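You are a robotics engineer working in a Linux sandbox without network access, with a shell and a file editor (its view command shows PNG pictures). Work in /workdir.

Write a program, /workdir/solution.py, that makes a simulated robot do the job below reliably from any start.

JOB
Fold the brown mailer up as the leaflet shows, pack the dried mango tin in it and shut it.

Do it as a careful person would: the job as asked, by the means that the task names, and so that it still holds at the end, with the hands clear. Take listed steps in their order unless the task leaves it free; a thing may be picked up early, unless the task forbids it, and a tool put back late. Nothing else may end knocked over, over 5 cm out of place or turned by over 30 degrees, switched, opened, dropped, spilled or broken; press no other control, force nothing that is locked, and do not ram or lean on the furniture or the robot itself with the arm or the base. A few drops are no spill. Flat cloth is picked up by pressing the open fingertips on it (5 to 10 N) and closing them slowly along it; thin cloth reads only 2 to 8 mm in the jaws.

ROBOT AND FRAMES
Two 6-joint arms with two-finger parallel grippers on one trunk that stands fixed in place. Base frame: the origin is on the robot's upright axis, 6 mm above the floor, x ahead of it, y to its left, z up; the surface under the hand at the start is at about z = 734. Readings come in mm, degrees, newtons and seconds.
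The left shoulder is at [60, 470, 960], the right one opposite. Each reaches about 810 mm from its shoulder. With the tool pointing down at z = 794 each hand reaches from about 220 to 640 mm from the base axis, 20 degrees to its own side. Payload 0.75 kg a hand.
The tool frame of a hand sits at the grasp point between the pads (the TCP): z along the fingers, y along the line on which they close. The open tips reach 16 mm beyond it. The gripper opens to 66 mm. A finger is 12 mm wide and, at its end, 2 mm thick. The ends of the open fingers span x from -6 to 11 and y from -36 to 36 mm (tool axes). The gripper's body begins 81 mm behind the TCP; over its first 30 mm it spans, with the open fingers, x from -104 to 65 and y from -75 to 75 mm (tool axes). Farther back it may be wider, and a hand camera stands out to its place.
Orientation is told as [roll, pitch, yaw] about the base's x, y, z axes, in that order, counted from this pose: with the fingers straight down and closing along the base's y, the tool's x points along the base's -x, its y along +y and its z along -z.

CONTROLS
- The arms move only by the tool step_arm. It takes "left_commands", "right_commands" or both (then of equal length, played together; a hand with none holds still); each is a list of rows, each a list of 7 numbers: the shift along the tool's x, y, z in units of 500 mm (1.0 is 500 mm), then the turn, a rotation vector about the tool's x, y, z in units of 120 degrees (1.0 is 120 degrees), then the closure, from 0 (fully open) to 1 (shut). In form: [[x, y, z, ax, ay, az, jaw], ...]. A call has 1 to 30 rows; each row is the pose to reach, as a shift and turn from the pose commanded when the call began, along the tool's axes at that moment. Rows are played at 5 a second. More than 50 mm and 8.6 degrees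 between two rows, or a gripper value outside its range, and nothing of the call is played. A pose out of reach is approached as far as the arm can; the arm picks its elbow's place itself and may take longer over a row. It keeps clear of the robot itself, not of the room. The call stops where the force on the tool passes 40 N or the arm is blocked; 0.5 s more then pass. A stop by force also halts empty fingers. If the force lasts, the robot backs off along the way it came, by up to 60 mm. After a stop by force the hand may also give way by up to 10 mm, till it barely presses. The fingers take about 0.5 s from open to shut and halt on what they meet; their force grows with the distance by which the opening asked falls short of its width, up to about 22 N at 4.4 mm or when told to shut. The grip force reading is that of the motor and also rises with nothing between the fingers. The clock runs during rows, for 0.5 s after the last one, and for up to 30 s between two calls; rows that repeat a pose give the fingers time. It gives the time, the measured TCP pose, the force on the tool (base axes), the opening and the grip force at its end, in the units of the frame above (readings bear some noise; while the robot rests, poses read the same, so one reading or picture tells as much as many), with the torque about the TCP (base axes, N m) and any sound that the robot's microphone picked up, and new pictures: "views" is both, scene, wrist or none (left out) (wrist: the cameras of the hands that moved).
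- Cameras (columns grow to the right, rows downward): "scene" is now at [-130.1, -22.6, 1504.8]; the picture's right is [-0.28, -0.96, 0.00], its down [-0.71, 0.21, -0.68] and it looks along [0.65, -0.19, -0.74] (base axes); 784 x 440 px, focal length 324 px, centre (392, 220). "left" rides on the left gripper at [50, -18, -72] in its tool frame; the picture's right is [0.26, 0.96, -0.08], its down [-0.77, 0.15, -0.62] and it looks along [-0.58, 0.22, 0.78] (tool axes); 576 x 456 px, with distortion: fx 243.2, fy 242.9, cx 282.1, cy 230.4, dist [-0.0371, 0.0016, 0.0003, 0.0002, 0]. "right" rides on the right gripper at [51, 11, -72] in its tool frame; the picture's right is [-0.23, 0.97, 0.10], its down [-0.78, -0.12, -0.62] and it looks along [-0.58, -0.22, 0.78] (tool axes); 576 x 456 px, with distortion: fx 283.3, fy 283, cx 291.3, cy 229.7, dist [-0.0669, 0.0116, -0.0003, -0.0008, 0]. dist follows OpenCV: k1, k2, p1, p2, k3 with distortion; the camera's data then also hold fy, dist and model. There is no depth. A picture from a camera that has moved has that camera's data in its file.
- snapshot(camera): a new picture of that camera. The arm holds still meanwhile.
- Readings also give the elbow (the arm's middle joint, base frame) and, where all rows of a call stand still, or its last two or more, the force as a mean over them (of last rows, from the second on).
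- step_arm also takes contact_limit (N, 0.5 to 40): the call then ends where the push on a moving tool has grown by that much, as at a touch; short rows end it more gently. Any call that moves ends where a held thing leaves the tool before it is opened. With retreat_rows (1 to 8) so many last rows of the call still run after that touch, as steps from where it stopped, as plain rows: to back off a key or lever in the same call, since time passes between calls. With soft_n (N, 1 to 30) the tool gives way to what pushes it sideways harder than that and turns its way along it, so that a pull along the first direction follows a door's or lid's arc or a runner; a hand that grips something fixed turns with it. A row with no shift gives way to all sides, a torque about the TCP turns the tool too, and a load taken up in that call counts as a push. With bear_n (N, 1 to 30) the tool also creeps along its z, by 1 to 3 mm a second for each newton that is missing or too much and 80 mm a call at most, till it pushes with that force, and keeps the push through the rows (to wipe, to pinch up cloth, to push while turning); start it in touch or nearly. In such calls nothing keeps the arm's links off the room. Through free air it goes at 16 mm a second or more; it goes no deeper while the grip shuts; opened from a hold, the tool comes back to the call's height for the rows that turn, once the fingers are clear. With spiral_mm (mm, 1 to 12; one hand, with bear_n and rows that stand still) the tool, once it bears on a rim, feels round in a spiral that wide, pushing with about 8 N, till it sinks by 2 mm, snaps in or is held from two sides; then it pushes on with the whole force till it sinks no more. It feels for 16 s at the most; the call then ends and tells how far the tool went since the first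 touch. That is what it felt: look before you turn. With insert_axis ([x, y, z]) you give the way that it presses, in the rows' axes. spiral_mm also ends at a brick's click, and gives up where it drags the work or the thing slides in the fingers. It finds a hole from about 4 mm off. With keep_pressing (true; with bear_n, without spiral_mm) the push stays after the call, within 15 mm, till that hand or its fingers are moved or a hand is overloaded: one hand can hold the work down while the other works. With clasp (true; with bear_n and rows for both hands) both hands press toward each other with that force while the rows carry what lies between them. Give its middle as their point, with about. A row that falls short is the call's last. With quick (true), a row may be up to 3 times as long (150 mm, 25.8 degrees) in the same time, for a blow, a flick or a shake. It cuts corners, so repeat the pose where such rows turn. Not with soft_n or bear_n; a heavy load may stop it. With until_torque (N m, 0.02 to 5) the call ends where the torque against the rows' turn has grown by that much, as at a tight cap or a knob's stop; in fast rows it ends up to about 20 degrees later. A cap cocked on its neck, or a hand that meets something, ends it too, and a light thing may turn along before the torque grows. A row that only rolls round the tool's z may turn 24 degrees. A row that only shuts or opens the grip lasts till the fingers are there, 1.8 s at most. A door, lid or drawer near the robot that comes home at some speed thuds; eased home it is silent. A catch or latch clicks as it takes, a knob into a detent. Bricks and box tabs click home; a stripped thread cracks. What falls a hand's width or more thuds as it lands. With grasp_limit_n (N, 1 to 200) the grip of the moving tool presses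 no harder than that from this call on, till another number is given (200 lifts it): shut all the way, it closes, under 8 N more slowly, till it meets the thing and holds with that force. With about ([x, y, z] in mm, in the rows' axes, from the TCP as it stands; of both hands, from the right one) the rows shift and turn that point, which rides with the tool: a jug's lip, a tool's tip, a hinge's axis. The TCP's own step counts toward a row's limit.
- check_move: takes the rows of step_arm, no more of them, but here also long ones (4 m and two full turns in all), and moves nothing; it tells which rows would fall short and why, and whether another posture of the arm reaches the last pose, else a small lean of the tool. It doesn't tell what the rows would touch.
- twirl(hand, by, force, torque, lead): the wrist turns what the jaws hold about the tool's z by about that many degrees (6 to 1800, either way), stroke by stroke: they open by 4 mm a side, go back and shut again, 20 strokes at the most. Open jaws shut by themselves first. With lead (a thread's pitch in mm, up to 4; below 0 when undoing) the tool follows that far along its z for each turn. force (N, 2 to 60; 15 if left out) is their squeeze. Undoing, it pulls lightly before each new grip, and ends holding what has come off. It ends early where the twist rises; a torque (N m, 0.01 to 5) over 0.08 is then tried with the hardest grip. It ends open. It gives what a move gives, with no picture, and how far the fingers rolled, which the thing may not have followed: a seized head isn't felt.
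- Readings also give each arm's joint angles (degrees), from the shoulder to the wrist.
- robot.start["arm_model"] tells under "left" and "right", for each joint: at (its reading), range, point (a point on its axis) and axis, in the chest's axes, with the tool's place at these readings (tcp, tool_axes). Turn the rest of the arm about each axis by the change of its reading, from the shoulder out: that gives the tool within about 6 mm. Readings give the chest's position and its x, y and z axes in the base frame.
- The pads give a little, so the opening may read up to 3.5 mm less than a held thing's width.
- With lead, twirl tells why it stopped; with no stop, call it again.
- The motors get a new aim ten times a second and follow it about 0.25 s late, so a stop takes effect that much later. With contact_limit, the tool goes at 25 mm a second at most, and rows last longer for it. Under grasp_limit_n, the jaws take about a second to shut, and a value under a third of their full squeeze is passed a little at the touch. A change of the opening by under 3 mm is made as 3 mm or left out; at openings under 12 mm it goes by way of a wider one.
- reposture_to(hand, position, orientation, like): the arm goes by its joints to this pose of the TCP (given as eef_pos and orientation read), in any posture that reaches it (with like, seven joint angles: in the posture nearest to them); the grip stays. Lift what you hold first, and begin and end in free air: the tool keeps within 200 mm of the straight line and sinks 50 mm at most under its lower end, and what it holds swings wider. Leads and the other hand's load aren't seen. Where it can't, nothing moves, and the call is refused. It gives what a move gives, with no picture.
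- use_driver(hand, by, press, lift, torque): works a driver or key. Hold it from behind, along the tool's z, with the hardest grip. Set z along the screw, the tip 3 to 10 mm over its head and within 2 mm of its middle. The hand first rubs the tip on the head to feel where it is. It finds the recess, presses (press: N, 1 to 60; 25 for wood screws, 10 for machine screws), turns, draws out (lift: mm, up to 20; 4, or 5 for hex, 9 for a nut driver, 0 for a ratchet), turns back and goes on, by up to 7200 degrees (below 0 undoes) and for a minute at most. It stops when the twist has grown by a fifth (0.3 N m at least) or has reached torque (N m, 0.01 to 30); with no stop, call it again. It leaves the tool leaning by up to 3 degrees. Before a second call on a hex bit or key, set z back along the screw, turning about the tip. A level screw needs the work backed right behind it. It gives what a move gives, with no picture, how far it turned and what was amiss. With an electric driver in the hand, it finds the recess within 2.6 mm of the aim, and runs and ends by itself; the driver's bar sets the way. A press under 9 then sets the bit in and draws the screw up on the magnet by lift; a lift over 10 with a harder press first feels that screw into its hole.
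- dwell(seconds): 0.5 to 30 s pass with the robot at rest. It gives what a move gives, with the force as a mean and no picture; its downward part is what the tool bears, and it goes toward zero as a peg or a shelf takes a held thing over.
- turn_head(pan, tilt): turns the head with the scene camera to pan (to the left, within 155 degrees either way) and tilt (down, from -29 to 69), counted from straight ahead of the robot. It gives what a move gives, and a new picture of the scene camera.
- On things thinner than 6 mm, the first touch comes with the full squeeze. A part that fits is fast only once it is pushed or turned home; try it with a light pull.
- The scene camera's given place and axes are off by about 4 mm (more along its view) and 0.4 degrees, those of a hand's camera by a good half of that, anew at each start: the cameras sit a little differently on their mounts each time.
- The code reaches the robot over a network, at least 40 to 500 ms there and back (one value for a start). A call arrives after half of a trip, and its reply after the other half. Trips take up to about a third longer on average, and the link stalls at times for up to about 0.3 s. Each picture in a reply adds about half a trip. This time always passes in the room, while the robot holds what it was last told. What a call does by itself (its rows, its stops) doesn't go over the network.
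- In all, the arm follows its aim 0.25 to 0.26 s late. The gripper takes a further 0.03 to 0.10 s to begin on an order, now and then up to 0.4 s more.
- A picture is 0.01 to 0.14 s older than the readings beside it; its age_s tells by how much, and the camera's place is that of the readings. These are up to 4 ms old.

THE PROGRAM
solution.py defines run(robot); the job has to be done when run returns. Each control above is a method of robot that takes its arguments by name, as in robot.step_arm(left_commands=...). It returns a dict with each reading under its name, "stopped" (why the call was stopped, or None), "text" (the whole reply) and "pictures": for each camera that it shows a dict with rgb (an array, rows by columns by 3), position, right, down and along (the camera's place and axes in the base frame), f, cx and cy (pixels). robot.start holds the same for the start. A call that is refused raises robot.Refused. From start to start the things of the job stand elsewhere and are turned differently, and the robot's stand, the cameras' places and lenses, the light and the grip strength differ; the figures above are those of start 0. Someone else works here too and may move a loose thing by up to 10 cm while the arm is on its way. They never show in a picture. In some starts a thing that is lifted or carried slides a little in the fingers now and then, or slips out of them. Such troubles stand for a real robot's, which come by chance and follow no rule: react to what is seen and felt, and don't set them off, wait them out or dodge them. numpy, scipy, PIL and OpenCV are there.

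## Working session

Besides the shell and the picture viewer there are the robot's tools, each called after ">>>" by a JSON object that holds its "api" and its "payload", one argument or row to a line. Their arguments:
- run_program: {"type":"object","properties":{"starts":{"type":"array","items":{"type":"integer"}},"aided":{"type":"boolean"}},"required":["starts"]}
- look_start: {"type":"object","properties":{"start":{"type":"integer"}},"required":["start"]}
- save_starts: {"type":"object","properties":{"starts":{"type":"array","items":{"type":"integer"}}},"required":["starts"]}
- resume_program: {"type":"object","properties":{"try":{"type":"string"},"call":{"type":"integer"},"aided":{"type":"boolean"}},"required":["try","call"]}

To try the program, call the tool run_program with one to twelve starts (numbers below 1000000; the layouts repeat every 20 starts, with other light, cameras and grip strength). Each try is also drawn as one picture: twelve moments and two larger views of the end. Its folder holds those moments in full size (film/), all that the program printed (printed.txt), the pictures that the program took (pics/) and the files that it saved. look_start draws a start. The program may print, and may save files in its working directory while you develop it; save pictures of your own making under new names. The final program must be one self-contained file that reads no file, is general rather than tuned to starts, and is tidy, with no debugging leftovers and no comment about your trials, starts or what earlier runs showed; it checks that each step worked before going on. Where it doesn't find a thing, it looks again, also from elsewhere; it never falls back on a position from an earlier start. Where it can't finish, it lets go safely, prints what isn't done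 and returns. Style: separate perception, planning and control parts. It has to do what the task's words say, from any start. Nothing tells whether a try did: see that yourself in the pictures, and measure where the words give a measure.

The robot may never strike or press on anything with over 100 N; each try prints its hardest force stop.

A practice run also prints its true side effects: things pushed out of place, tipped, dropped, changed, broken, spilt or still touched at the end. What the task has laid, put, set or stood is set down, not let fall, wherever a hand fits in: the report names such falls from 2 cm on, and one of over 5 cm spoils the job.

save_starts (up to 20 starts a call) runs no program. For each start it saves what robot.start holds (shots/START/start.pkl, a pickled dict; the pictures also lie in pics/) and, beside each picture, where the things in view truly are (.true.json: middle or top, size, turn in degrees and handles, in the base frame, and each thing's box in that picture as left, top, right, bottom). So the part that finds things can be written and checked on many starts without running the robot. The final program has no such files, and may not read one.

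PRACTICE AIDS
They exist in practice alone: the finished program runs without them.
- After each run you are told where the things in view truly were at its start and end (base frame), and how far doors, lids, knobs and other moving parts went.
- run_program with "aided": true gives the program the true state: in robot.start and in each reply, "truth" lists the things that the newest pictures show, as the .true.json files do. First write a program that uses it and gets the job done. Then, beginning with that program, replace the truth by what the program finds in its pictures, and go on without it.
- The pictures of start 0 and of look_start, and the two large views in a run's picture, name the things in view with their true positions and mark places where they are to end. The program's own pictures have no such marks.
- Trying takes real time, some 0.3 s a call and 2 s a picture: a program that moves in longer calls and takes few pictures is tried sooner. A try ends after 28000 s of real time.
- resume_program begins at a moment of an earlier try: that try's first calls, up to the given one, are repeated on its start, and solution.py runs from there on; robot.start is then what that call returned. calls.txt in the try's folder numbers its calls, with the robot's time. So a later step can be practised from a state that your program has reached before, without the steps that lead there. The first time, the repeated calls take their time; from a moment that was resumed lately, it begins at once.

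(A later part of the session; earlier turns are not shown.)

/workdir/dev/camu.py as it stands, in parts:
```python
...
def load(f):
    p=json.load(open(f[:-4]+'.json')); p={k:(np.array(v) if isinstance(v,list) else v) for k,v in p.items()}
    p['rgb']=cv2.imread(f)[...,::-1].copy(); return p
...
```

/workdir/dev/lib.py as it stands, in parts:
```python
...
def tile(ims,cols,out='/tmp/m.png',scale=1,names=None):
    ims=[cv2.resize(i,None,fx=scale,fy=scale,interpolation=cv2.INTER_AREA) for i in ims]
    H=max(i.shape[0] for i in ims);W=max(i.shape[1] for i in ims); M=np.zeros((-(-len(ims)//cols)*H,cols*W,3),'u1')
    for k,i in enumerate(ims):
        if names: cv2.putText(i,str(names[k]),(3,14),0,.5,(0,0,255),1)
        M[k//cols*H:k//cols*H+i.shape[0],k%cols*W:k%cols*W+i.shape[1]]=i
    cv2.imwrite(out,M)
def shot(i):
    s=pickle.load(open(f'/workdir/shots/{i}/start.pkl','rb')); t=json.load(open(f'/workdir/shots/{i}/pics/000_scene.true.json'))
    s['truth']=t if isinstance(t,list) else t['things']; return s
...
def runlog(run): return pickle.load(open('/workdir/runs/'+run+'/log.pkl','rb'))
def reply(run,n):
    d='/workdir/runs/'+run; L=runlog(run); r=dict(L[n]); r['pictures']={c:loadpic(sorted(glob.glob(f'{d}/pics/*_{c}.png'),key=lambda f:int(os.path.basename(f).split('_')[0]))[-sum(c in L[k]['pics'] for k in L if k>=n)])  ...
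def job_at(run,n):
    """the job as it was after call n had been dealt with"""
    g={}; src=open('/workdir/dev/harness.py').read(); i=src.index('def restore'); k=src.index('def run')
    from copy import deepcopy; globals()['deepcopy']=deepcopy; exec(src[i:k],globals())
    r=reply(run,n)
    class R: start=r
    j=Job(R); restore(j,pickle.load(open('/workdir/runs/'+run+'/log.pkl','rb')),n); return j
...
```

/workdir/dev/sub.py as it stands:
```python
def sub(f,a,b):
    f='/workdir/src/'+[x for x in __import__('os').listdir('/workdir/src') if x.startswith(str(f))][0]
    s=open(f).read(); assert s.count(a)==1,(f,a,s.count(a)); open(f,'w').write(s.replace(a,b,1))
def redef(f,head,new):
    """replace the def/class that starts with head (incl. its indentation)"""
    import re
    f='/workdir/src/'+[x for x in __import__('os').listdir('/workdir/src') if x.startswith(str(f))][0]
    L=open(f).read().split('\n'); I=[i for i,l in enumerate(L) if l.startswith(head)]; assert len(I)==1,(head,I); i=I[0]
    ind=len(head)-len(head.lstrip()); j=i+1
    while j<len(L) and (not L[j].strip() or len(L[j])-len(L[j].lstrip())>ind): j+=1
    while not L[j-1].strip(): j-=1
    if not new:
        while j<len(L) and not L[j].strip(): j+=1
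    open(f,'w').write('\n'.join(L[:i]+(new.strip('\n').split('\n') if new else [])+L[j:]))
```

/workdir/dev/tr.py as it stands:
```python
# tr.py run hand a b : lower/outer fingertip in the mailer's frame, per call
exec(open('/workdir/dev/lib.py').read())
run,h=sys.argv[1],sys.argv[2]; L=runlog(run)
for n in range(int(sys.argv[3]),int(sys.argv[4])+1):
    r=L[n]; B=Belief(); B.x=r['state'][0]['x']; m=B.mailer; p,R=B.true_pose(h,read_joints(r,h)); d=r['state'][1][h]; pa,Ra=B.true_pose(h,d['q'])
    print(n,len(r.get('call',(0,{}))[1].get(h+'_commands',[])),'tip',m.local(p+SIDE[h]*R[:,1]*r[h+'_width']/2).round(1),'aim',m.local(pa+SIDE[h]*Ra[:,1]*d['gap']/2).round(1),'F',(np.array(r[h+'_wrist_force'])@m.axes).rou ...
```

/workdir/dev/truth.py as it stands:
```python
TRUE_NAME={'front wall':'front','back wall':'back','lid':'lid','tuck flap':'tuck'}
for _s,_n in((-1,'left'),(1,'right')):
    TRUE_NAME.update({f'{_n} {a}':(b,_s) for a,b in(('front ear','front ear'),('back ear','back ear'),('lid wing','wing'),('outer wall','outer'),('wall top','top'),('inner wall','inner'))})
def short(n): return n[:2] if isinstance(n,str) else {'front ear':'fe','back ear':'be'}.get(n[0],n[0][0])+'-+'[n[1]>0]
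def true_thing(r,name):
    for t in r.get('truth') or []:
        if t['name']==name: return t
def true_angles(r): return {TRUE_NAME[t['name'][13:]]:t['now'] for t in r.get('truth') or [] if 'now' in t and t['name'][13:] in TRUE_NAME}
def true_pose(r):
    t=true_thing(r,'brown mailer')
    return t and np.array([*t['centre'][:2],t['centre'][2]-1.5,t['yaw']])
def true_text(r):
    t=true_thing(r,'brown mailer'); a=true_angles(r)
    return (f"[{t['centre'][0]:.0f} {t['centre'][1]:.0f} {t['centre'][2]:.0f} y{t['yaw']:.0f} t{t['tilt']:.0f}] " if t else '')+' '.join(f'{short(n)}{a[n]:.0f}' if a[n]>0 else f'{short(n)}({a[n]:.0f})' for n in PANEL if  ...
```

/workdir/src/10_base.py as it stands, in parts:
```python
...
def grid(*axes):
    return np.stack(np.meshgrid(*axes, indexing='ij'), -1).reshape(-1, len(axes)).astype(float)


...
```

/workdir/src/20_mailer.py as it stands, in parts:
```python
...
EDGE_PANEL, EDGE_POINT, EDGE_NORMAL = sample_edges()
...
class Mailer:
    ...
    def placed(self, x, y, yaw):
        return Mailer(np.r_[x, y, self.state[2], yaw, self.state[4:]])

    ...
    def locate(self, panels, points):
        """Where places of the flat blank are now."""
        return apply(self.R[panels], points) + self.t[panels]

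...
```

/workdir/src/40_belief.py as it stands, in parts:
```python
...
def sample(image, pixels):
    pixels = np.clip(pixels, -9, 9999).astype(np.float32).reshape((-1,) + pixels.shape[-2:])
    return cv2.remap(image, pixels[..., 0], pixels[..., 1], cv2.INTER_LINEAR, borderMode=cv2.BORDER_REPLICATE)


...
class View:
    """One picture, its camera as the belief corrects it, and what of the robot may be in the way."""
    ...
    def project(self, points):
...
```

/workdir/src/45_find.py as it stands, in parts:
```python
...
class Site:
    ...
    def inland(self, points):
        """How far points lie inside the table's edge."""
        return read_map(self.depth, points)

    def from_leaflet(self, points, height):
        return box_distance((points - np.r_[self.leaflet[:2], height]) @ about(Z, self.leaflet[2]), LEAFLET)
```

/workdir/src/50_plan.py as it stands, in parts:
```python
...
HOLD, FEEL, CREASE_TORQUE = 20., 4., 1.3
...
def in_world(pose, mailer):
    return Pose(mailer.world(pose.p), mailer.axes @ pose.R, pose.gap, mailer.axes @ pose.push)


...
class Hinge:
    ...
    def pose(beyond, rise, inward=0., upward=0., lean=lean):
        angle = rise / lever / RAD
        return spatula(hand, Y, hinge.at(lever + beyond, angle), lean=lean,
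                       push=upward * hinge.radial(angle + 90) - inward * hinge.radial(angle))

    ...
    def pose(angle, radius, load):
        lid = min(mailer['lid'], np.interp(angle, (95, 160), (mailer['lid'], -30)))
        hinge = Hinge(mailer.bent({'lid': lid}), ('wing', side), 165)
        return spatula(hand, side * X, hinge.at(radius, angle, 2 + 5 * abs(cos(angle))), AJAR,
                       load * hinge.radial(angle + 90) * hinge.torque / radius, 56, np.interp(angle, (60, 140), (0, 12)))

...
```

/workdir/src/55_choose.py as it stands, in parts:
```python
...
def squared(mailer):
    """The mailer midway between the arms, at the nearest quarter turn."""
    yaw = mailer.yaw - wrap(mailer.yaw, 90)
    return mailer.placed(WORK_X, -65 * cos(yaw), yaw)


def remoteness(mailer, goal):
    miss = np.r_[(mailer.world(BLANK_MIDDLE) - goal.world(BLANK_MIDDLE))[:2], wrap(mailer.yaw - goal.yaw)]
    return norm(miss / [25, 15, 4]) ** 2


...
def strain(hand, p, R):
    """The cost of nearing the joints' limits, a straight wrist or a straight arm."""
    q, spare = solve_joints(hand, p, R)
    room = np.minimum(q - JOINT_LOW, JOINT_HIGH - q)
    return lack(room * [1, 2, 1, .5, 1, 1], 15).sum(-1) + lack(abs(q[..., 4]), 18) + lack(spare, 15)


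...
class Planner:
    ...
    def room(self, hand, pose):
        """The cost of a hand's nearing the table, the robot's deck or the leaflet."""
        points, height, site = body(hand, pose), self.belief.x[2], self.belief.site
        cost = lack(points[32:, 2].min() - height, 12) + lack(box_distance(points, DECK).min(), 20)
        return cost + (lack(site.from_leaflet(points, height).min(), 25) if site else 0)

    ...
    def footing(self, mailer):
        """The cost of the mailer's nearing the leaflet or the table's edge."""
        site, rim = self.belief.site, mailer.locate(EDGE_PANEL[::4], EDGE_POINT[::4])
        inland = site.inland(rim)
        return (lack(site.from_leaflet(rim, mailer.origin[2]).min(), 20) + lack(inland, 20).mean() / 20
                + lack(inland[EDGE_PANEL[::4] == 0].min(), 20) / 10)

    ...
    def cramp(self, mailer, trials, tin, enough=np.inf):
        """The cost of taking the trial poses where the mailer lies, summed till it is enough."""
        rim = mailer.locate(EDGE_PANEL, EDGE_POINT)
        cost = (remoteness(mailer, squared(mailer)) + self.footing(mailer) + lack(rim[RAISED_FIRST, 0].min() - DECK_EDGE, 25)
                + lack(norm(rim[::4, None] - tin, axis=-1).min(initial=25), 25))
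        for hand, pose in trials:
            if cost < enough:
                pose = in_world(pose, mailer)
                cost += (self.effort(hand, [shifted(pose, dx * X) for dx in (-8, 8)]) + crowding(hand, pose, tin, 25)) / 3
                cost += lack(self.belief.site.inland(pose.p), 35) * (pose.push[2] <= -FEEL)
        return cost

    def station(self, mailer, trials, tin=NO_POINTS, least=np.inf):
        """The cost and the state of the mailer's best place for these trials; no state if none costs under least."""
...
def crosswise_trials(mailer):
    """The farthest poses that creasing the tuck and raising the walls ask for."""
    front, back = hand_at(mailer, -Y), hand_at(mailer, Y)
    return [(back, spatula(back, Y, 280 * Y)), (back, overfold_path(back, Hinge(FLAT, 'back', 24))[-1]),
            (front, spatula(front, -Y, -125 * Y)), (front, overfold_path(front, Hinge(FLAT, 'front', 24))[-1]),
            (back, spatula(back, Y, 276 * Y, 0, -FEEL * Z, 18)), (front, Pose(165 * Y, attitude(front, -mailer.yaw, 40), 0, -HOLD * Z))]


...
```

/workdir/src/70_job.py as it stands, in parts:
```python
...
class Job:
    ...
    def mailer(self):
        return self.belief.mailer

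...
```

```bash
cd /workdir && ls runs/095_start17/pics | head -30; cat dev/lib.py | head -80; cat dev/harness.py
```

```text
000_left.json
000_left.png
000_right.json
000_right.png
000_scene.json
000_scene.png
002_scene.json
002_scene.png
003_left.json
003_left.png
003_right.json
003_right.png
003_scene.json
003_scene.png
007_left.json
007_left.png
007_right.json
007_right.png
007_scene.json
007_scene.png
009_left.json
009_left.png
009_right.json
009_right.png
009_scene.json
009_scene.png
022_left.json
022_left.png
022_right.json
022_right.png
# loads the sources for offline work
import glob,pickle,json,sys,os,time
for _f in sorted(glob.glob('/workdir/src/*.py')): exec(compile(open(_f).read(),_f,'exec'))
np.set_printoptions(suppress=True,precision=2,linewidth=200)
exec(open('/workdir/dev/truth.py').read())
def overlay(view,mailer,scale=1):
    im=np.clip(view.rgb[...,::-1]*230/view.white,0,255).astype('u1').copy(); e=Edges(view,mailer)
    im=cv2.resize(im,None,fx=scale,fy=scale,interpolation=cv2.INTER_CUBIC)
    for p,r in zip(e.pixels,e.rim): cv2.circle(im,tuple(np.round((p+.5)*scale-.5).astype(int)),1,(255,0,0) if r else (0,0,255),-1)
    return im if view.name=='scene' else im[::-1,::-1].copy()
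def tile(ims,cols,out='/tmp/m.png',scale=1,names=None):
    ims=[cv2.resize(i,None,fx=scale,fy=scale,interpolation=cv2.INTER_AREA) for i in ims]
    H=max(i.shape[0] for i in ims);W=max(i.shape[1] for i in ims); M=np.zeros((-(-len(ims)//cols)*H,cols*W,3),'u1')
    for k,i in enumerate(ims):
        if names: cv2.putText(i,str(names[k]),(3,14),0,.5,(0,0,255),1)
        M[k//cols*H:k//cols*H+i.shape[0],k%cols*W:k%cols*W+i.shape[1]]=i
    cv2.imwrite(out,M)
def shot(i):
    s=pickle.load(open(f'/workdir/shots/{i}/start.pkl','rb')); t=json.load(open(f'/workdir/shots/{i}/pics/000_scene.true.json'))
    s['truth']=t if isinstance(t,list) else t['things']; return s
def loadpic(f):
    p=json.load(open(f[:-4]+'.json')); p={k:(np.array(v) if isinstance(v,list) else v) for k,v in p.items()}
    p['rgb']=cv2.imread(f)[...,::-1].copy(); return p
@lru_cache(4)
def runlog(run): return pickle.load(open('/workdir/runs/'+run+'/log.pkl','rb'))
def reply(run,n):
    d='/workdir/runs/'+run; L=runlog(run); r=dict(L[n]); r['pictures']={c:loadpic(sorted(glob.glob(f'{d}/pics/*_{c}.png'),key=lambda f:int(os.path.basename(f).split('_')[0]))[-sum(c in L[k]['pics'] for k in L if k>=n)]) for c in r['pics']}; return r
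def job_at(run,n):
    """the job as it was after call n had been dealt with"""
    g={}; src=open('/workdir/dev/harness.py').read(); i=src.index('def restore'); k=src.index('def run')
    from copy import deepcopy; globals()['deepcopy']=deepcopy; exec(src[i:k],globals())
    r=reply(run,n)
    class R: start=r
    j=Job(R); restore(j,pickle.load(open('/workdir/runs/'+run+'/log.pkl','rb')),n); return j
exec(open('/workdir/dev/truth.py').read())
def clearance(hand,pose,mailer,skip=()):
    """nearest card to fingers and to body; pose in the mailer's frame"""
    own=mailer.unplaced(); k=np.r_[FACE_PANEL,EDGE_PANEL]; pts=own.locate(k,np.vstack([FACE_POINT,EDGE_POINT]))
    keep=~np.isin(k,[PANEL[n] for n in skip])&(pts[:,2]>6); k=k[keep]; q=(pts[keep]-pose.p)@pose.R; B=hand_boxes(hand,round(pose.gap)); out=''
    for name,b in (('fing',B[:8]),('body',B[8:])):
        d=box_distance(q,b); i=d.argmin(); out+=f' {name} {d[i]:.0f} {short(list(PANEL)[k[i]])}'
    return out
# ---------------- development harness (not part of the final program)
import pickle,os,sys,traceback,time
from copy import deepcopy
class Tap:
    verbose=False
    def __init__(s,robot,n=0): s._r=robot; s.start=robot.start; s.Refused=robot.Refused; s.n=n; s.log={}; s.keep(robot.start); s.job=None
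    def keep(s,r): s.last=r; s.log[s.n]={**{k:v for k,v in r.items() if k not in('pictures','arm_model')},'v2':1,'pics':list(r.get('pictures') or [])}
    def snap(s):
        j=s.job
        if j:
            b=dict(j.belief.__dict__); b['P']=b['P'].copy(); b['x']=b['x'].copy(); b['last_tip']=dict(b['last_tip']); b['site']=b['site'] and b['site'].__dict__
            s.log[s.n]['state']=(b,{h:deepcopy(d.__dict__) for h,d in j.arms.drives.items()},{k:(('M',v.state) if isinstance(v,Mailer) else ('V',deepcopy(v))) for k,v in j.__dict__.items() if k not in('robot','belief','arms','eyes','plan') and not callable(v)})
    def __getattr__(s,name):
        def f(**k):
            s.snap(); quiet=k.get('views')
            if Tap.verbose>=2 and name=='step_arm' and not quiet: k['views']='scene' if Tap.verbose==2 else 'both'
            r=getattr(s._r,name)(**k); s.n+=1; s.keep(r); s.log[s.n]['call']=(name,k)
            for l in r['text'].split('\n'):
                if any(w in l for w in('sound','heard','leant','out of reach','stopped','click')): print('   !',s.n,l[:170])
            if Tap.verbose and name=='step_arm' and not quiet:
                j=s.job; m=j.mailer
                def one(h):
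                    p,R=j.belief.true_pose(h,read_joints(r,h)); w=r[h+'_width']; I=lambda v:','.join(str(int(round(x))) for x in v)
                    e=(p-j.belief.true_pose(h,s.aims[h])[0])@m.axes if h in s.__dict__.get('aims',{}) else 0*p
                    return f"{h[0]}({I(m.local(p+SIDE[h]*R[:,1]*w/2))})e({I(e)})w{w:.0f} F({I(np.array(r[h+'_wrist_force'])@m.axes)})"
                note(*[one(h) for h in HANDS if h+'_commands' in k ])
            return r
        return f
TAP=None
_rows=Drive.rows
def _rw(self,steps):
    if TAP and len(steps): TAP.__dict__.setdefault('aims',{})[self.hand]=steps[-1][0]
    return _rows(self,steps)
Drive.rows=_rw
def note(*a):
    print(f"#{TAP.n} {TAP.last['time']:.0f}s",*a,'|',true_text(TAP.last))
def belief_text(m): return f"[{m.origin[0]:.0f} {m.origin[1]:.0f} {m.origin[2]+1.5:.0f} y{wrap(m.yaw):.0f}] "+' '.join(f'{short(n)}{m[n]:.0f}' if m[n]>0 else f'{short(n)}({m[n]:.0f})' for n in list(PANEL)[1:] if abs(m[n])>2)
_track=Eyes.track
def _tr(self,*a,**k):
    try: f=_track(self,*a,**k)
    except Setback as e: note('LOOK FAILED',e); raise
    note(f'look q{f.quality:.2f}',belief_text(self.belief.mailer)); return f
Eyes.track=_tr
_att=Job.attempt
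def _at(self,step):
    print(f'STEP #{TAP.n} {TAP.last["time"]:.0f}s {step.name}'); _att(self,step)
    m=self.mailer; a=true_angles(TAP.last)
    print('  =>',true_text(TAP.last) if a else belief_text(m),'WRONG '*any(abs(m[n]-a[n])>9 for n in a)+' '.join(f'{short(n)}{m[n]:.0f}' for n in a if abs(m[n]-a[n])>9))
Job.attempt=_at
def restore(j,log,n):
    b,_,o=log[n]['state']; d=log[n-(0 if 'v2' in log[n] else 1)]['state'][1]; j.belief.__dict__.update(deepcopy(b))
    if b['site']: j.belief.site=Site.__new__(Site); j.belief.site.__dict__.update(b['site'])
    for h in HANDS:
        j.arms.drives[h].__dict__.update(d[h])
        if log[n]['stopped'] and 'v2' not in log[n]: j.arms.drives[h].anchor(log[n])
    for k,(t,v) in o.items(): setattr(j,k,Mailer(v) if t=='M' else v)
def run(robot):
    global TAP
    np.set_printoptions(suppress=True,precision=1,linewidth=200)
    TAP=Tap(robot,RESUME[1] if RESUME else 0)
    try:
        j=TAP.job=Job(TAP)
        if RESUME: restore(j,pickle.load(open(f'/workdir/runs/{RESUME[0]}/log.pkl','rb')),RESUME[1])
        main(j)
    except Exception: print(''.join(l+'\n' for l in traceback.format_exc().split('\n')[4:] if '^^' not in l))
    TAP.snap(); pickle.dump(TAP.log,open('log.pkl','wb')); print(' '*2500)
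```

>>> {"api": "save_starts", "payload": {
  "starts": [37,57,77,97]
}}

```text
shots/37: start.pkl, pics/000_scene.true.json, pics/000_right.true.json, pics/000_left.true.json
shots/57: start.pkl, pics/000_scene.true.json, pics/000_right.true.json, pics/000_left.true.json
shots/77: start.pkl, pics/000_scene.true.json, pics/000_right.true.json, pics/000_left.true.json
shots/97: start.pkl, pics/000_scene.true.json, pics/000_right.true.json, pics/000_left.true.json
```

```bash
cd /workdir && python3 - <<'E'
exec(open('/workdir/dev/lib.py').read())
for i in (17,37,57,77,97):
    s=shot(i)
    print(i,[ (t['name'],t.get('middle'),t.get('turn')) for t in s['truth'] if t['name'] in('dried mango tin','brown mailer')], s['chest position'] if 'chest position' in s else '')
print([t for t in s['truth'] if 'tin' in t['name']])
a=cv2.imread('runs/095_start17/pics/009_left.png')[::-1,::-1].copy(); b=cv2.imread('runs/095_start17/pics/009_right.png')[::-1,::-1].copy()
tile([a,b],2)
E
```

```text
17 [('brown mailer', None, None), ('dried mango tin', None, None)] [-0.7, 0.3, 960.0]
37 [('brown mailer', None, None), ('dried mango tin', None, None)] [-0.0, 0.1, 960.1]
57 [('brown mailer', None, None), ('dried mango tin', None, None)] [0.1, -0.1, 960.0]
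77 [('brown mailer', None, None), ('dried mango tin', None, None)] [-0.0, -0.0, 960.1]
97 [('brown mailer', None, None), ('dried mango tin', None, None)] [0.1, 0.1, 960.0]
[{'name': 'dried mango tin', 'centre': [602.0, -198.0, 751.0], 'size': [120.0, 56.0, 34.0], 'yaw': 21.0, 'tilt': 0, 'foot_top_z': [734.0, 768.0], 'box': [471, 191, 498, 221]}]
```

View /tmp/m.png

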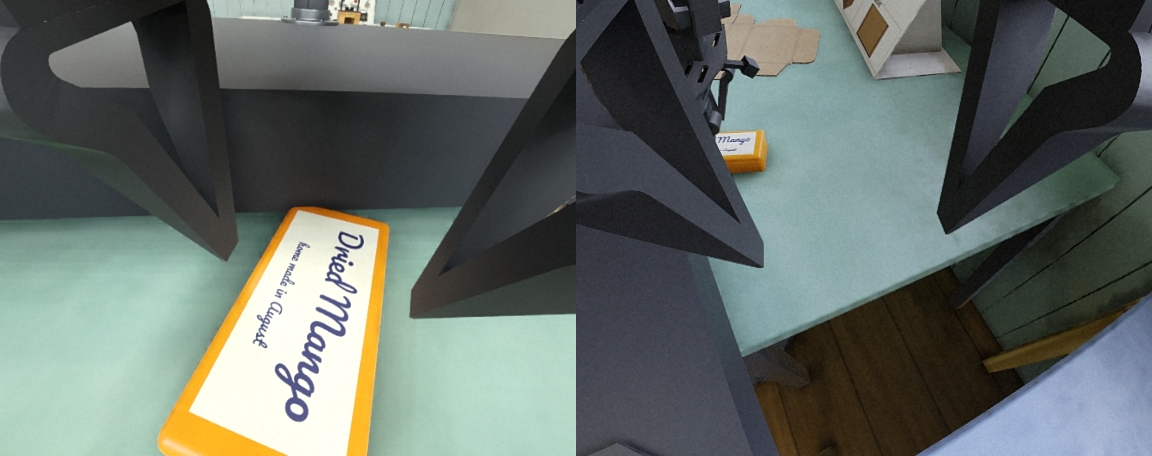

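```bash
cd /workdir && python3 - <<'E'
exec(open('/workdir/dev/lib.py').read())
print(sorted(map(int,os.listdir('shots'))))
for i in sorted(map(int,os.listdir('shots'))):
    s=shot(i)
    print(i,[ (t['name'][:7],t.get('centre'),t.get('yaw'),t.get('foot_top_z')) for t in s['truth'] if t['name'] in('dried mango tin','brown mailer','leaflet')])
E
```

```text
[0, 1, 2, 3, 4, 5, 6, 7, 8, 9, 10, 11, 12, 13, 14, 15, 16, 17, 18, 19, 37, 57, 77, 97]
0 [('brown m', [366.0, 130.0, 735.0], 48.0, [734.0, 737.0]), ('dried m', [428.0, -286.0, 751.0], -156.0, [734.0, 768.0])]
1 [('brown m', [432.0, 305.0, 738.0], 150.0, [737.0, 740.0]), ('dried m', [296.0, -53.0, 754.0], -97.0, [737.0, 771.0])]
2 [('brown m', [327.0, 132.0, 751.0], -92.0, [749.0, 752.0]), ('dried m', [304.0, -140.0, 766.0], 36.0, [749.0, 783.0])]
3 [('brown m', [368.0, 124.0, 740.0], 42.0, [739.0, 742.0]), ('dried m', [508.0, -125.0, 756.0], -83.0, [739.0, 773.0])]
4 [('brown m', [394.0, -13.0, 743.0], -46.0, [742.0, 745.0]), ('dried m', [306.0, -250.0, 759.0], 32.0, [742.0, 776.0])]
5 [('brown m', [377.0, 143.0, 748.0], -20.0, [746.0, 749.0]), ('dried m', [458.0, -100.0, 763.0], -47.0, [746.0, 780.0])]
6 [('brown m', [338.0, 115.0, 746.0], -112.0, [744.0, 747.0]), ('dried m', [489.0, -259.0, 761.0], 120.0, [744.0, 778.0])]
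7 [('brown m', [455.0, -21.0, 737.0], -146.0, [735.0, 738.0]), ('dried m', [403.0, -338.0, 752.0], -154.0, [735.0, 769.0])]
8 [('brown m', [463.0, 144.0, 750.0], -26.0, [748.0, 751.0]), ('dried m', [391.0, -71.0, 765.0], 117.0, [748.0, 782.0]), ('leaflet', [681.0, -124.0, 881.0], -138.0, [748.0, 1014.0])]
9 [('brown m', [458.0, 161.0, 732.0], -170.0, [730.0, 733.0]), ('dried m', [356.0, -139.0, 747.0], 133.0, [730.0, 764.0])]
10 [('brown m', [342.0, 121.0, 733.0], -132.0, [731.0, 734.0]), ('dried m', [503.0, -149.0, 748.0], -138.0, [731.0, 765.0])]
11 [('brown m', [310.0, 228.0, 749.0], -70.0, [748.0, 751.0]), ('dried m', [278.0, 7.0, 765.0], 145.0, [748.0, 782.0])]
12 [('brown m', [441.0, 385.0, 740.0], 156.0, [739.0, 742.0]), ('dried m', [364.0, -64.0, 756.0], 153.0, [739.0, 773.0])]
13 [('brown m', [352.0, 132.0, 749.0], -65.0, [748.0, 751.0]), ('dried m', [464.0, -266.0, 765.0], 21.0, [748.0, 782.0])]
14 [('brown m', [317.0, 125.0, 744.0], -65.0, [742.0, 745.0]), ('dried m', [522.0, -57.0, 759.0], 14.0, [742.0, 776.0])]
15 [('brown m', [342.0, 79.0, 731.0], -13.0, [730.0, 733.0]), ('dried m', [394.0, -135.0, 747.0], -85.0, [730.0, 764.0])]
16 [('brown m', [302.0, 56.0, 744.0], -64.0, [742.0, 745.0]), ('dried m', [521.0, -90.0, 759.0], -39.0, [742.0, 776.0])]
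17 [('brown m', [270.0, 326.0, 742.0], -120.0, [740.0, 743.0]), ('dried m', [234.0, -58.0, 758.0], -24.0, [740.0, 776.0])]
18 [('brown m', [350.0, 138.0, 739.0], 52.0, [738.0, 741.0]), ('dried m', [417.0, -92.0, 755.0], 171.0, [738.0, 772.0])]
19 [('brown m', [380.0, 24.0, 747.0], -120.0, [745.0, 748.0]), ('dried m', [444.0, -235.0, 762.0], 61.0, [745.0, 779.0])]
37 [('brown m', [355.0, 99.0, 731.0], -75.0, [730.0, 733.0]), ('dried m', [602.0, -198.0, 747.0], 21.0, [730.0, 764.0])]
57 [('brown m', [270.0, 326.0, 750.0], -120.0, [748.0, 751.0]), ('dried m', [240.0, -68.0, 765.0], -34.0, [748.0, 782.0])]
77 [('brown m', [270.0, 326.0, 741.0], -120.0, [739.0, 742.0]), ('dried m', [235.0, -58.0, 756.0], -24.0, [739.0, 773.0])]
97 [('brown m', [355.0, 99.0, 735.0], -75.0, [734.0, 737.0]), ('dried m', [602.0, -198.0, 751.0], 21.0, [734.0, 768.0])]
```

>>> {"api": "save_starts", "payload": {
  "starts": [20,21,22,23,24,25,26,27,28,29,30,31,32,33,34,35,36,38,39,40]
}}

```text
shots/20: start.pkl, pics/000_scene.true.json, pics/000_right.true.json, pics/000_left.true.json
shots/21: start.pkl, pics/000_scene.true.json, pics/000_right.true.json, pics/000_left.true.json
shots/22: start.pkl, pics/000_scene.true.json, pics/000_right.true.json, pics/000_left.true.json
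shots/23: start.pkl, pics/000_scene.true.json, pics/000_right.true.json, pics/000_left.true.json
shots/24: start.pkl, pics/000_scene.true.json, pics/000_right.true.json, pics/000_left.true.json
shots/25: start.pkl, pics/000_scene.true.json, pics/000_right.true.json, pics/000_left.true.json
shots/26: start.pkl, pics/000_scene.true.json, pics/000_right.true.json, pics/000_left.true.json
shots/27: start.pkl, pics/000_scene.true.json, pics/000_right.true.json, pics/000_left.true.json
shots/28: start.pkl, pics/000_scene.true.json, pics/000_right.true.json, pics/000_left.true.json
shots/29: start.pkl, pics/000_scene.true.json, pics/000_right.true.json, pics/000_left.true.json
shots/30: start.pkl, pics/000_scene.true.json, pics/000_right.true.json, pics/000_left.true.json
shots/31: start.pkl, pics/000_scene.true.json, pics/000_right.true.json, pics/000_left.true.json
shots/32: start.pkl, pics/000_scene.true.json, pics/000_right.true.json, pics/000_left.true.json
shots/33: start.pkl, pics/000_scene.true.json, pics/000_right.true.json, pics/000_left.true.json
shots/34: start.pkl, pics/000_scene.true.json, pics/000_right.true.json, pics/000_left.true.json
shots/35: start.pkl, pics/000_scene.true.json, pics/000_right.true.json, pics/000_left.true.json
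shots/36: start.pkl, pics/000_scene.true.json, pics/000_right.true.json, pics/000_left.true.json
shots/38: start.pkl, pics/000_scene.true.json, pics/000_right.true.json, pics/000_left.true.json
shots/39: start.pkl, pics/000_scene.true.json, pics/000_right.true.json, pics/000_left.true.json
shots/40: start.pkl, pics/000_scene.true.json, pics/000_right.true.json, pics/000_left.true.json
```

>>> {"api": "save_starts", "payload": {
  "starts": [41,42,43,44,45,46,47,48,49,50,51,52,53,54,55,56,58,59,60,61]
}}

```text
shots/41: start.pkl, pics/000_scene.true.json, pics/000_right.true.json, pics/000_left.true.json
shots/42: start.pkl, pics/000_scene.true.json, pics/000_right.true.json, pics/000_left.true.json
shots/43: start.pkl, pics/000_scene.true.json, pics/000_right.true.json, pics/000_left.true.json
shots/44: start.pkl, pics/000_scene.true.json, pics/000_right.true.json, pics/000_left.true.json
shots/45: start.pkl, pics/000_scene.true.json, pics/000_right.true.json, pics/000_left.true.json
shots/46: start.pkl, pics/000_scene.true.json, pics/000_right.true.json, pics/000_left.true.json
shots/47: start.pkl, pics/000_scene.true.json, pics/000_right.true.json, pics/000_left.true.json
shots/48: start.pkl, pics/000_scene.true.json, pics/000_right.true.json, pics/000_left.true.json
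shots/49: start.pkl, pics/000_scene.true.json, pics/000_right.true.json, pics/000_left.true.json
shots/50: start.pkl, pics/000_scene.true.json, pics/000_right.true.json, pics/000_left.true.json
shots/51: start.pkl, pics/000_scene.true.json, pics/000_right.true.json, pics/000_left.true.json
shots/52: start.pkl, pics/000_scene.true.json, pics/000_right.true.json, pics/000_left.true.json
shots/53: start.pkl, pics/000_scene.true.json, pics/000_right.true.json, pics/000_left.true.json
shots/54: start.pkl, pics/000_scene.true.json, pics/000_right.true.json, pics/000_left.true.json
shots/55: start.pkl, pics/000_scene.true.json, pics/000_right.true.json, pics/000_left.true.json
shots/56: start.pkl, pics/000_scene.true.json, pics/000_right.true.json, pics/000_left.true.json
shots/58: start.pkl, pics/000_scene.true.json, pics/000_right.true.json, pics/000_left.true.json
shots/59: start.pkl, pics/000_scene.true.json, pics/000_right.true.json, pics/000_left.true.json
shots/60: start.pkl, pics/000_scene.true.json, pics/000_right.true.json, pics/000_left.true.json
shots/61: start.pkl, pics/000_scene.true.json, pics/000_right.true.json, pics/000_left.true.json
```

>>> {"api": "save_starts", "payload": {
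  "starts": [62,63,64,65,66,67,68,69,70,71,72,73,74,75,76,78,79,80,81,82]
}}

```text
shots/62: start.pkl, pics/000_scene.true.json, pics/000_right.true.json, pics/000_left.true.json
shots/63: start.pkl, pics/000_scene.true.json, pics/000_right.true.json, pics/000_left.true.json
shots/64: start.pkl, pics/000_scene.true.json, pics/000_right.true.json, pics/000_left.true.json
shots/65: start.pkl, pics/000_scene.true.json, pics/000_right.true.json, pics/000_left.true.json
shots/66: start.pkl, pics/000_scene.true.json, pics/000_right.true.json, pics/000_left.true.json
shots/67: start.pkl, pics/000_scene.true.json, pics/000_right.true.json, pics/000_left.true.json
shots/68: start.pkl, pics/000_scene.true.json, pics/000_right.true.json, pics/000_left.true.json
shots/69: start.pkl, pics/000_scene.true.json, pics/000_right.true.json, pics/000_left.true.json
shots/70: start.pkl, pics/000_scene.true.json, pics/000_right.true.json, pics/000_left.true.json
shots/71: start.pkl, pics/000_scene.true.json, pics/000_right.true.json, pics/000_left.true.json
shots/72: start.pkl, pics/000_scene.true.json, pics/000_right.true.json, pics/000_left.true.json
shots/73: start.pkl, pics/000_scene.true.json, pics/000_right.true.json, pics/000_left.true.json
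shots/74: start.pkl, pics/000_scene.true.json, pics/000_right.true.json, pics/000_left.true.json
shots/75: start.pkl, pics/000_scene.true.json, pics/000_right.true.json, pics/000_left.true.json
shots/76: start.pkl, pics/000_scene.true.json, pics/000_right.true.json, pics/000_left.true.json
shots/78: start.pkl, pics/000_scene.true.json, pics/000_right.true.json, pics/000_left.true.json
shots/79: start.pkl, pics/000_scene.true.json, pics/000_right.true.json, pics/000_left.true.json
shots/80: start.pkl, pics/000_scene.true.json, pics/000_right.true.json, pics/000_left.true.json
shots/81: start.pkl, pics/000_scene.true.json, pics/000_right.true.json, pics/000_left.true.json
shots/82: start.pkl, pics/000_scene.true.json, pics/000_right.true.json, pics/000_left.true.json
```

>>> {"api": "save_starts", "payload": {
  "starts": [83,84,85,86,87,88,89,90,91,92,93,94,95,96,98,99]
}}

```text
shots/83: start.pkl, pics/000_scene.true.json, pics/000_right.true.json, pics/000_left.true.json
shots/84: start.pkl, pics/000_scene.true.json, pics/000_right.true.json, pics/000_left.true.json
shots/85: start.pkl, pics/000_scene.true.json, pics/000_right.true.json, pics/000_left.true.json
shots/86: start.pkl, pics/000_scene.true.json, pics/000_right.true.json, pics/000_left.true.json
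shots/87: start.pkl, pics/000_scene.true.json, pics/000_right.true.json, pics/000_left.true.json
shots/88: start.pkl, pics/000_scene.true.json, pics/000_right.true.json, pics/000_left.true.json
shots/89: start.pkl, pics/000_scene.true.json, pics/000_right.true.json, pics/000_left.true.json
shots/90: start.pkl, pics/000_scene.true.json, pics/000_right.true.json, pics/000_left.true.json
shots/91: start.pkl, pics/000_scene.true.json, pics/000_right.true.json, pics/000_left.true.json
shots/92: start.pkl, pics/000_scene.true.json, pics/000_right.true.json, pics/000_left.true.json
shots/93: start.pkl, pics/000_scene.true.json, pics/000_right.true.json, pics/000_left.true.json
shots/94: start.pkl, pics/000_scene.true.json, pics/000_right.true.json, pics/000_left.true.json
shots/95: start.pkl, pics/000_scene.true.json, pics/000_right.true.json, pics/000_left.true.json
shots/96: start.pkl, pics/000_scene.true.json, pics/000_right.true.json, pics/000_left.true.json
shots/98: start.pkl, pics/000_scene.true.json, pics/000_right.true.json, pics/000_left.true.json
shots/99: start.pkl, pics/000_scene.true.json, pics/000_right.true.json, pics/000_left.true.json
```

```bash
cd /workdir && cat > dev/variants.py <<'E'
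exec(open('/workdir/dev/lib.py').read())
V={}
for i in sorted(map(int,os.listdir('shots'))):
    T={}
    for f in glob.glob(f'shots/{i}/pics/*.true.json'):
        t=json.load(open(f)); t=t if isinstance(t,list) else t['things']
        T.update({x['name']:x for x in t})
    m=T.get('brown mailer'); t=T.get('dried mango tin')
    key=(i%20,)+tuple(int(round(v/4)*4) for v in (m['centre'][:2]+[m['yaw']] if m else []))
    V.setdefault(key,[t and [int(v) for v in t['centre'][:2]+[t['yaw']]]]).append(f"{i}:{m and int(m['foot_top_z'][0])}")
for k in sorted(V): print(k,*V[k])
E
python3 dev/variants.py
```

```text
(0, 364, 128, 48) [428, -286, -156] 20:732 80:747
(0, 368, 128, 48) [428, -286, -156] 0:734 40:743 60:746
(1, 432, 304, 152) [296, -53, -97] 1:737 21:738 41:736 61:736 81:739
(2, 328, 132, -92) [304, -140, 36] 2:749 22:741 42:747 62:739 82:747
(3, 368, 124, 40) [508, -125, -83] 3:739 23:741 43:741 63:733 83:745
(4, 392, -12, -48) [306, -250, 32] 4:742 24:732 44:732 64:739 84:740
(5, 376, 144, -20) [458, -100, -47] 5:746 25:742 45:738 65:737 85:741
(6, 336, 116, -112) [489, -259, 120] 6:744 26:740 46:745 66:743 86:737
(7, 456, -20, -144) [403, -338, -154] 7:735 27:750 47:735 67:749 87:743
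(8, 464, 144, -24) [391, -71, 117] 8:748 28:730 48:743 68:734 88:739
(9, 456, 160, -168) [356, -139, 133] 9:730 29:740 49:749 69:749 89:744
(10, 344, 120, -132) [503, -149, -138] 10:731 30:741 50:745 70:744 90:743
(11, 312, 228, -72) [278, 7, 145] 11:748 31:749 71:743
(11, 348, 88, -24) [482, -92, -170] 51:735 91:735
(12, 440, 384, 156) [364, -64, 153] 12:739 32:744 52:743 72:733 92:741
(13, 352, 132, -64) [464, -266, 21] 13:748 33:750 53:745 73:737 93:737
(14, 316, 124, -64) [522, -57, 14] 14:742 34:748 54:744 74:731 94:742
(15, 344, 80, -12) [394, -135, -85] 15:730
(15, 400, 120, -12) [452, -95, -85] 35:747 55:734 75:743 95:744
(16, 304, 56, -64) [521, -90, -39] 16:742 36:734 56:745 76:736 96:743
(17, 272, 328, -120) [234, -58, -24] 17:740 57:748 77:739
(17, 356, 100, -76) [602, -198, 21] 37:730 97:734
(18, 352, 136, 52) [417, -92, 171] 18:738 38:730 58:747 78:733 98:739
(19, 380, 24, -120) [444, -235, 61] 19:745 39:731 59:739 79:744 99:744
```

```bash
cd /workdir && cat dev/maps.py; python3 dev/maps.py 7 8
```

```text
exec(open('/workdir/dev/lib.py').read())
for s in map(int,sys.argv[1:]):
    run=[d for d in sorted(glob.glob(f'/workdir/runs/*_start{s}')) if os.path.exists(d+'/log.pkl') and os.path.getsize(d+'/log.pkl')>0 and d>'/workdir/runs/070' and 3 in runlog(d.split('/')[-1]) and runlog(d.split('/')[-1])[3]['time']<20][-1].split('/')[-1]
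    j=job_at(run,3); t=time.time(); m=j.mailer; P=j.plan
    a=j.crosswise=P.crosswise_station(); S=P.lengthwise_stations(); b=S[0][0]
    I=lambda st:','.join(str(int(round(x))) for x in st.state[[0,1,3]])
    place=P.parking([(a,crosswise_trials)]+S)
    print(s,'park',None if place is None else (np.int32(place).tolist(),[x if isinstance(x,str) else int(x) for x in P.tin_grips([j.belief.tin,place])]),I(a),int(P.cramp(a,crosswise_trials(a),NO_POINTS)),end=' | ')
    if place is not None: j.belief.tin=place
    for k in range(7):
        if j.blank_lies_straight(): break
        sp,st=P.drag(a); j.belief.x[:N_MAILER]=st[-1].state; print('/'.join(f'{v[0]:.0f},{v[1]:.0f}' for v in sp.values())+'>'+I(st[-1]),end=' ')
    print('\n    ',I(b),end=' ')
    j.belief.x[:N_MAILER]=b.state
    for name,tr in [(short(e),partial(ear_trials,e)) for e in EARS]+[('S-',partial(side_trials,-1)),('S+',partial(side_trials,1)),('W-',partial(wing_trials,-1)),('W+',partial(wing_trials,1)),('L',lid_trials)]:
        if name=='S-': j.belief.x[:N_MAILER]=j.mailer.bent(dict.fromkeys(EARS,88)).state
        if name=='W-': j.belief.x[:N_MAILER]=j.mailer.bent({**locked_side(1),**locked_side(-1),'lid':-20}).state
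        g=P.roomier_station(tr)
        if g: j.belief.x[:N_MAILER]=g.state; print('->',I(g),end=' ')
        print(name+str(int(P.cramp(j.mailer,tr(j.mailer),P.tin_points()))),end=' ')
    print(f'{time.time()-t:.0f}s')
7 park ([384, -450, 25], [0, 'right', 0, 0]) 397,-104,-8 34 | -112,-30/112,30>414,-104,-36 0,135/-112,-81>397,-104,-8 
     465,-20,-90 fe+15 -> 437,-5,-106 be+42 fe-40 -> 465,-20,-90 be-15 S-14 -> 451,-12,-98 S+17 W-12 W+27 L22 12s
8 park ([434, -400, -131], [2, 'right', 180, 0]) 398,64,172 10 | -112,30/0,-84>387,118,-106 0,-84/112,30>448,158,-188 -112,-81/112,81>398,64,-188 
     361,52,-82 fe+24 -> 331,-32,-98 be+24 -> 405,20,-90 fe-2 be-2 S-2 S+2 W-2 -> 331,-32,-98 W+18 -> 390,0,-90 L0 11s
```

View /tmp/m.png

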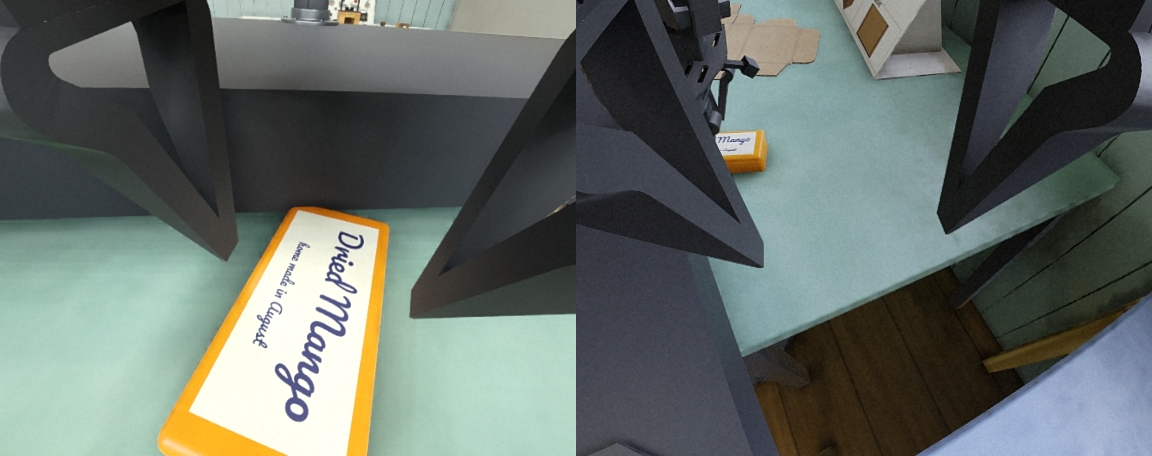

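```bash
cd /workdir && sed -n 196,220p src/45_find.py; cat >> dev/lib.py <<'E'
def topdown(j,r,states=(),step=2.):
    v=View('scene',r,j.belief); h=j.belief.x[2]; xs,ys=np.arange(900,100,-step),np.arange(600,-600,-step)
    P=grid(xs,ys,[h]).reshape(len(xs),len(ys),3); im=np.clip(sample(np.float32(v.rgb),v.project(P))[...,::-1]*230/v.white,0,255).astype('u1').copy()
    S=j.belief.site; im[abs(S.inland(P))<1.5]=(0,0,255); im[abs(S.from_leaflet(P,h)-1)<1.2]=(255,0,255)
    for k,st in enumerate(states):
        for p in st.locate(EDGE_PANEL,EDGE_POINT): cv2.circle(im,(int((600-p[1])/step),int((900-p[0])/step)),1,[(255,0,0),(0,140,0),(0,200,255)][k%3],-1)
    return im
E
python3 - <<'E'
exec(open('/workdir/dev/lib.py').read())
ims=[]
for run,n in (('095_start7',3),('095_start7',55),('095_start8',3),('095_start8',41)):
    j=job_at(run,n); ims.append(topdown(j,reply(run,n),[j.crosswise]))
tile(ims,2)
E
```

```text
    @staticmethod
    def table_votes(view, height, blank):
        """1 where the map has the tint of the table round the blank, -1 where not, 0 in glare or hidden."""
        logs, seen = from_above(view, height)
        logs = cv2.GaussianBlur(logs, (0, 0), 1)
        tint, ring = logs[..., ::2] - logs[..., 1:2], seen & grown(blank, 16) & ~grown(blank, 3)
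        if ring.sum() < 200:
            return 0
        ring &= tint[..., 0] < np.percentile(tint[ring, 0], 60)
        unlike = norm((tint - np.median(tint[ring], 0)) / [.09, .12], axis=-1)
        light = logs[..., 1] - np.median(logs[ring, 1])
        votes = np.clip(3 - 3 * np.maximum(unlike, -light / .6), -1, 1)
        return np.where(light > .05, np.maximum(votes, 0), votes) * seen

    def inland(self, points):
        """How far points lie inside the table's edge."""
        return read_map(self.depth, points)

    def from_leaflet(self, points, height):
        return box_distance((points - np.r_[self.leaflet[:2], height]) @ about(Z, self.leaflet[2]), LEAFLET)
```

View /tmp/m.png

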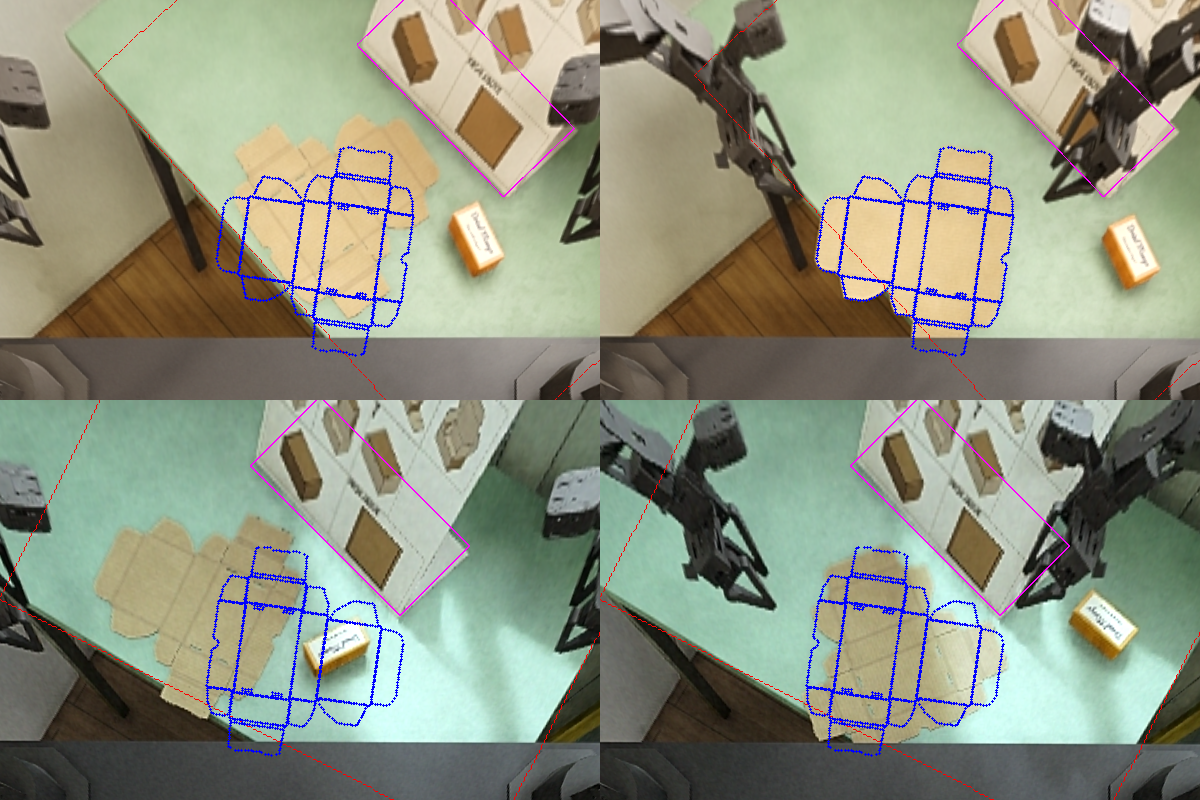

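```bash
cd /workdir && python3 dev/tr.py 095_start7 left 17 20;python3 dev/tr.py 095_start7 right 17 20; python3 - <<'E'
exec(open('/workdir/dev/sub.py').read())
sub(55,"(pose.push[2] <= -FEEL)","(round(pose.push[2]) <= -FEEL and pose.p[2] < mailer.origin[2] + 10)")
exec(open('/workdir/dev/lib.py').read())
for run in ('095_start7','095_start8'):
    j=job_at(run,3); P=j.plan
    for yaw in (0,180):
        c,st=P.station(j.mailer.placed(0,0,yaw),crosswise_trials); print(run,yaw,int(c),st.state[[0,1,3]],'rem',int(remoteness(st,squared(st))),'foot',int(P.footing(st)),[(int(strain(h,in_world(p,st).p,in_world(p,st).R)),int(P.room(h,in_world(p,st)))) for h,p in crosswise_trials(st)])
L=runlog('095_start7'); print(L[19]['text'])
E
```

```text
17 4 tip [-112.9  -26.3    4.4] aim [-111.9  -30.2   -0.8] F [  2. -10.   7.] q5 52 [457 -21 737 y-146 t0] 
18 4 tip [-112.3  -26.5    4. ] aim [-112.  -30.    4.] F [-1.  4. 14.] q5 52 [457 -21 737 y-146 t0] 
19 24 tip [ 89.4 -96.1   3.2] aim [ 89.4 -96.1   3.2] F [ 0.  2. -0.] q5 27 [462 -47 737 y-102 t0] 
20 7 tip [  72.2 -121.3   59. ] aim [  72.8 -119.3   59.3] F [-0.  7. -5.] q5 31 [461 -47 737 y-102 t0] 
17 4 tip [108.6  30.4   4.3] aim [111.9  30.1  -0.4] F [10.  3. 15.] q5 31 [457 -21 737 y-146 t0] 
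18 4 tip [108.7  31.    4.3] aim [112.  30.   4.] F [-3. -1. 17.] q5 30 [457 -21 737 y-146 t0] 
19 24 tip [ 58.8 139.2   3.5] aim [ 58.8 139.2   3.5] F [-7.  1.  1.] q5 43 [462 -47 737 y-102 t0] 
20 0 tip [ 58.9 139.    4.1] aim [ 58.8 139.2   3.5] F [-6.  1.  0.] q5 43 [461 -47 737 y-102 t0] 
095_start7 0 436 [ 367.63 -120.25  -24.  ] rem 51 foot 14 [(0, 0), (620, 0), (0, 0), (0, 0), (0, 0), (0, 0)]
095_start7 180 225 [457.37  20.25 156.  ] rem 46 foot 136 [(0, 0), (0, 0), (0, 0), (0, 0), (11, 0), (48, 0)]
095_start8 0 179 [352.35 -24.46  -8.  ] rem 12 foot 16 [(0, 0), (0, 0), (0, 0), (0, 180), (0, 0), (6, 0)]
095_start8 180 10 [397.65  64.46 172.  ] rem 4 foot 6 [(0, 0), (0, 0), (0, 0), (0, 0), (0, 0), (0, 0)]
time: 51.2
left_eef_pos: [326.2, 13.2, 747.9]
left_orientation: [-33.5, 3.6, 0.7]
left_wrist_force: [0.5, -1.6, -0.4]
left_torque: [-0.06, -0.13, 0.1]
left_width: 0.0
left_grasp_force: 0.1
left_joint angles: [51.5, 42.4, 0.0, 96.7, 57.8, 26.7, 3.6]
left_elbow: [212.9, 277.0, 1141.0]
right_eef_pos: [490.8, -179.5, 754.2]
right_orientation: [36.5, 0.2, -0.8]
right_wrist_force: [5.9, 3.0, 0.6]
right_torque: [0.05, 0.08, 0.06]
right_width: 0.0
right_grasp_force: 25.8
right_joint angles: [21.8, 45.0, 0.0, 90.9, 54.1, 42.8, -18.1]
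right_elbow: [295.9, -375.9, 1130.2]
left joints allow a turn about the tool's z of: [180.0, -170.0]
right joints allow a turn about the tool's z of: [190.0, -150.0]
chest position: [-0.1, 0.1, 960.0]
chest axes: [[1.0, 0.0, 0.0], [0.0, 1.0, 0.0], [0.0, 0.0, 1.0]]
head pan, tilt: [0.0, 52.1]
stops so far: 1, the hardest at 45 N
stopped in row 20 (left hand): the force on the tool passed its limit at 45 N (the readings are from after the stop); the commanded pose is now the measured one
```

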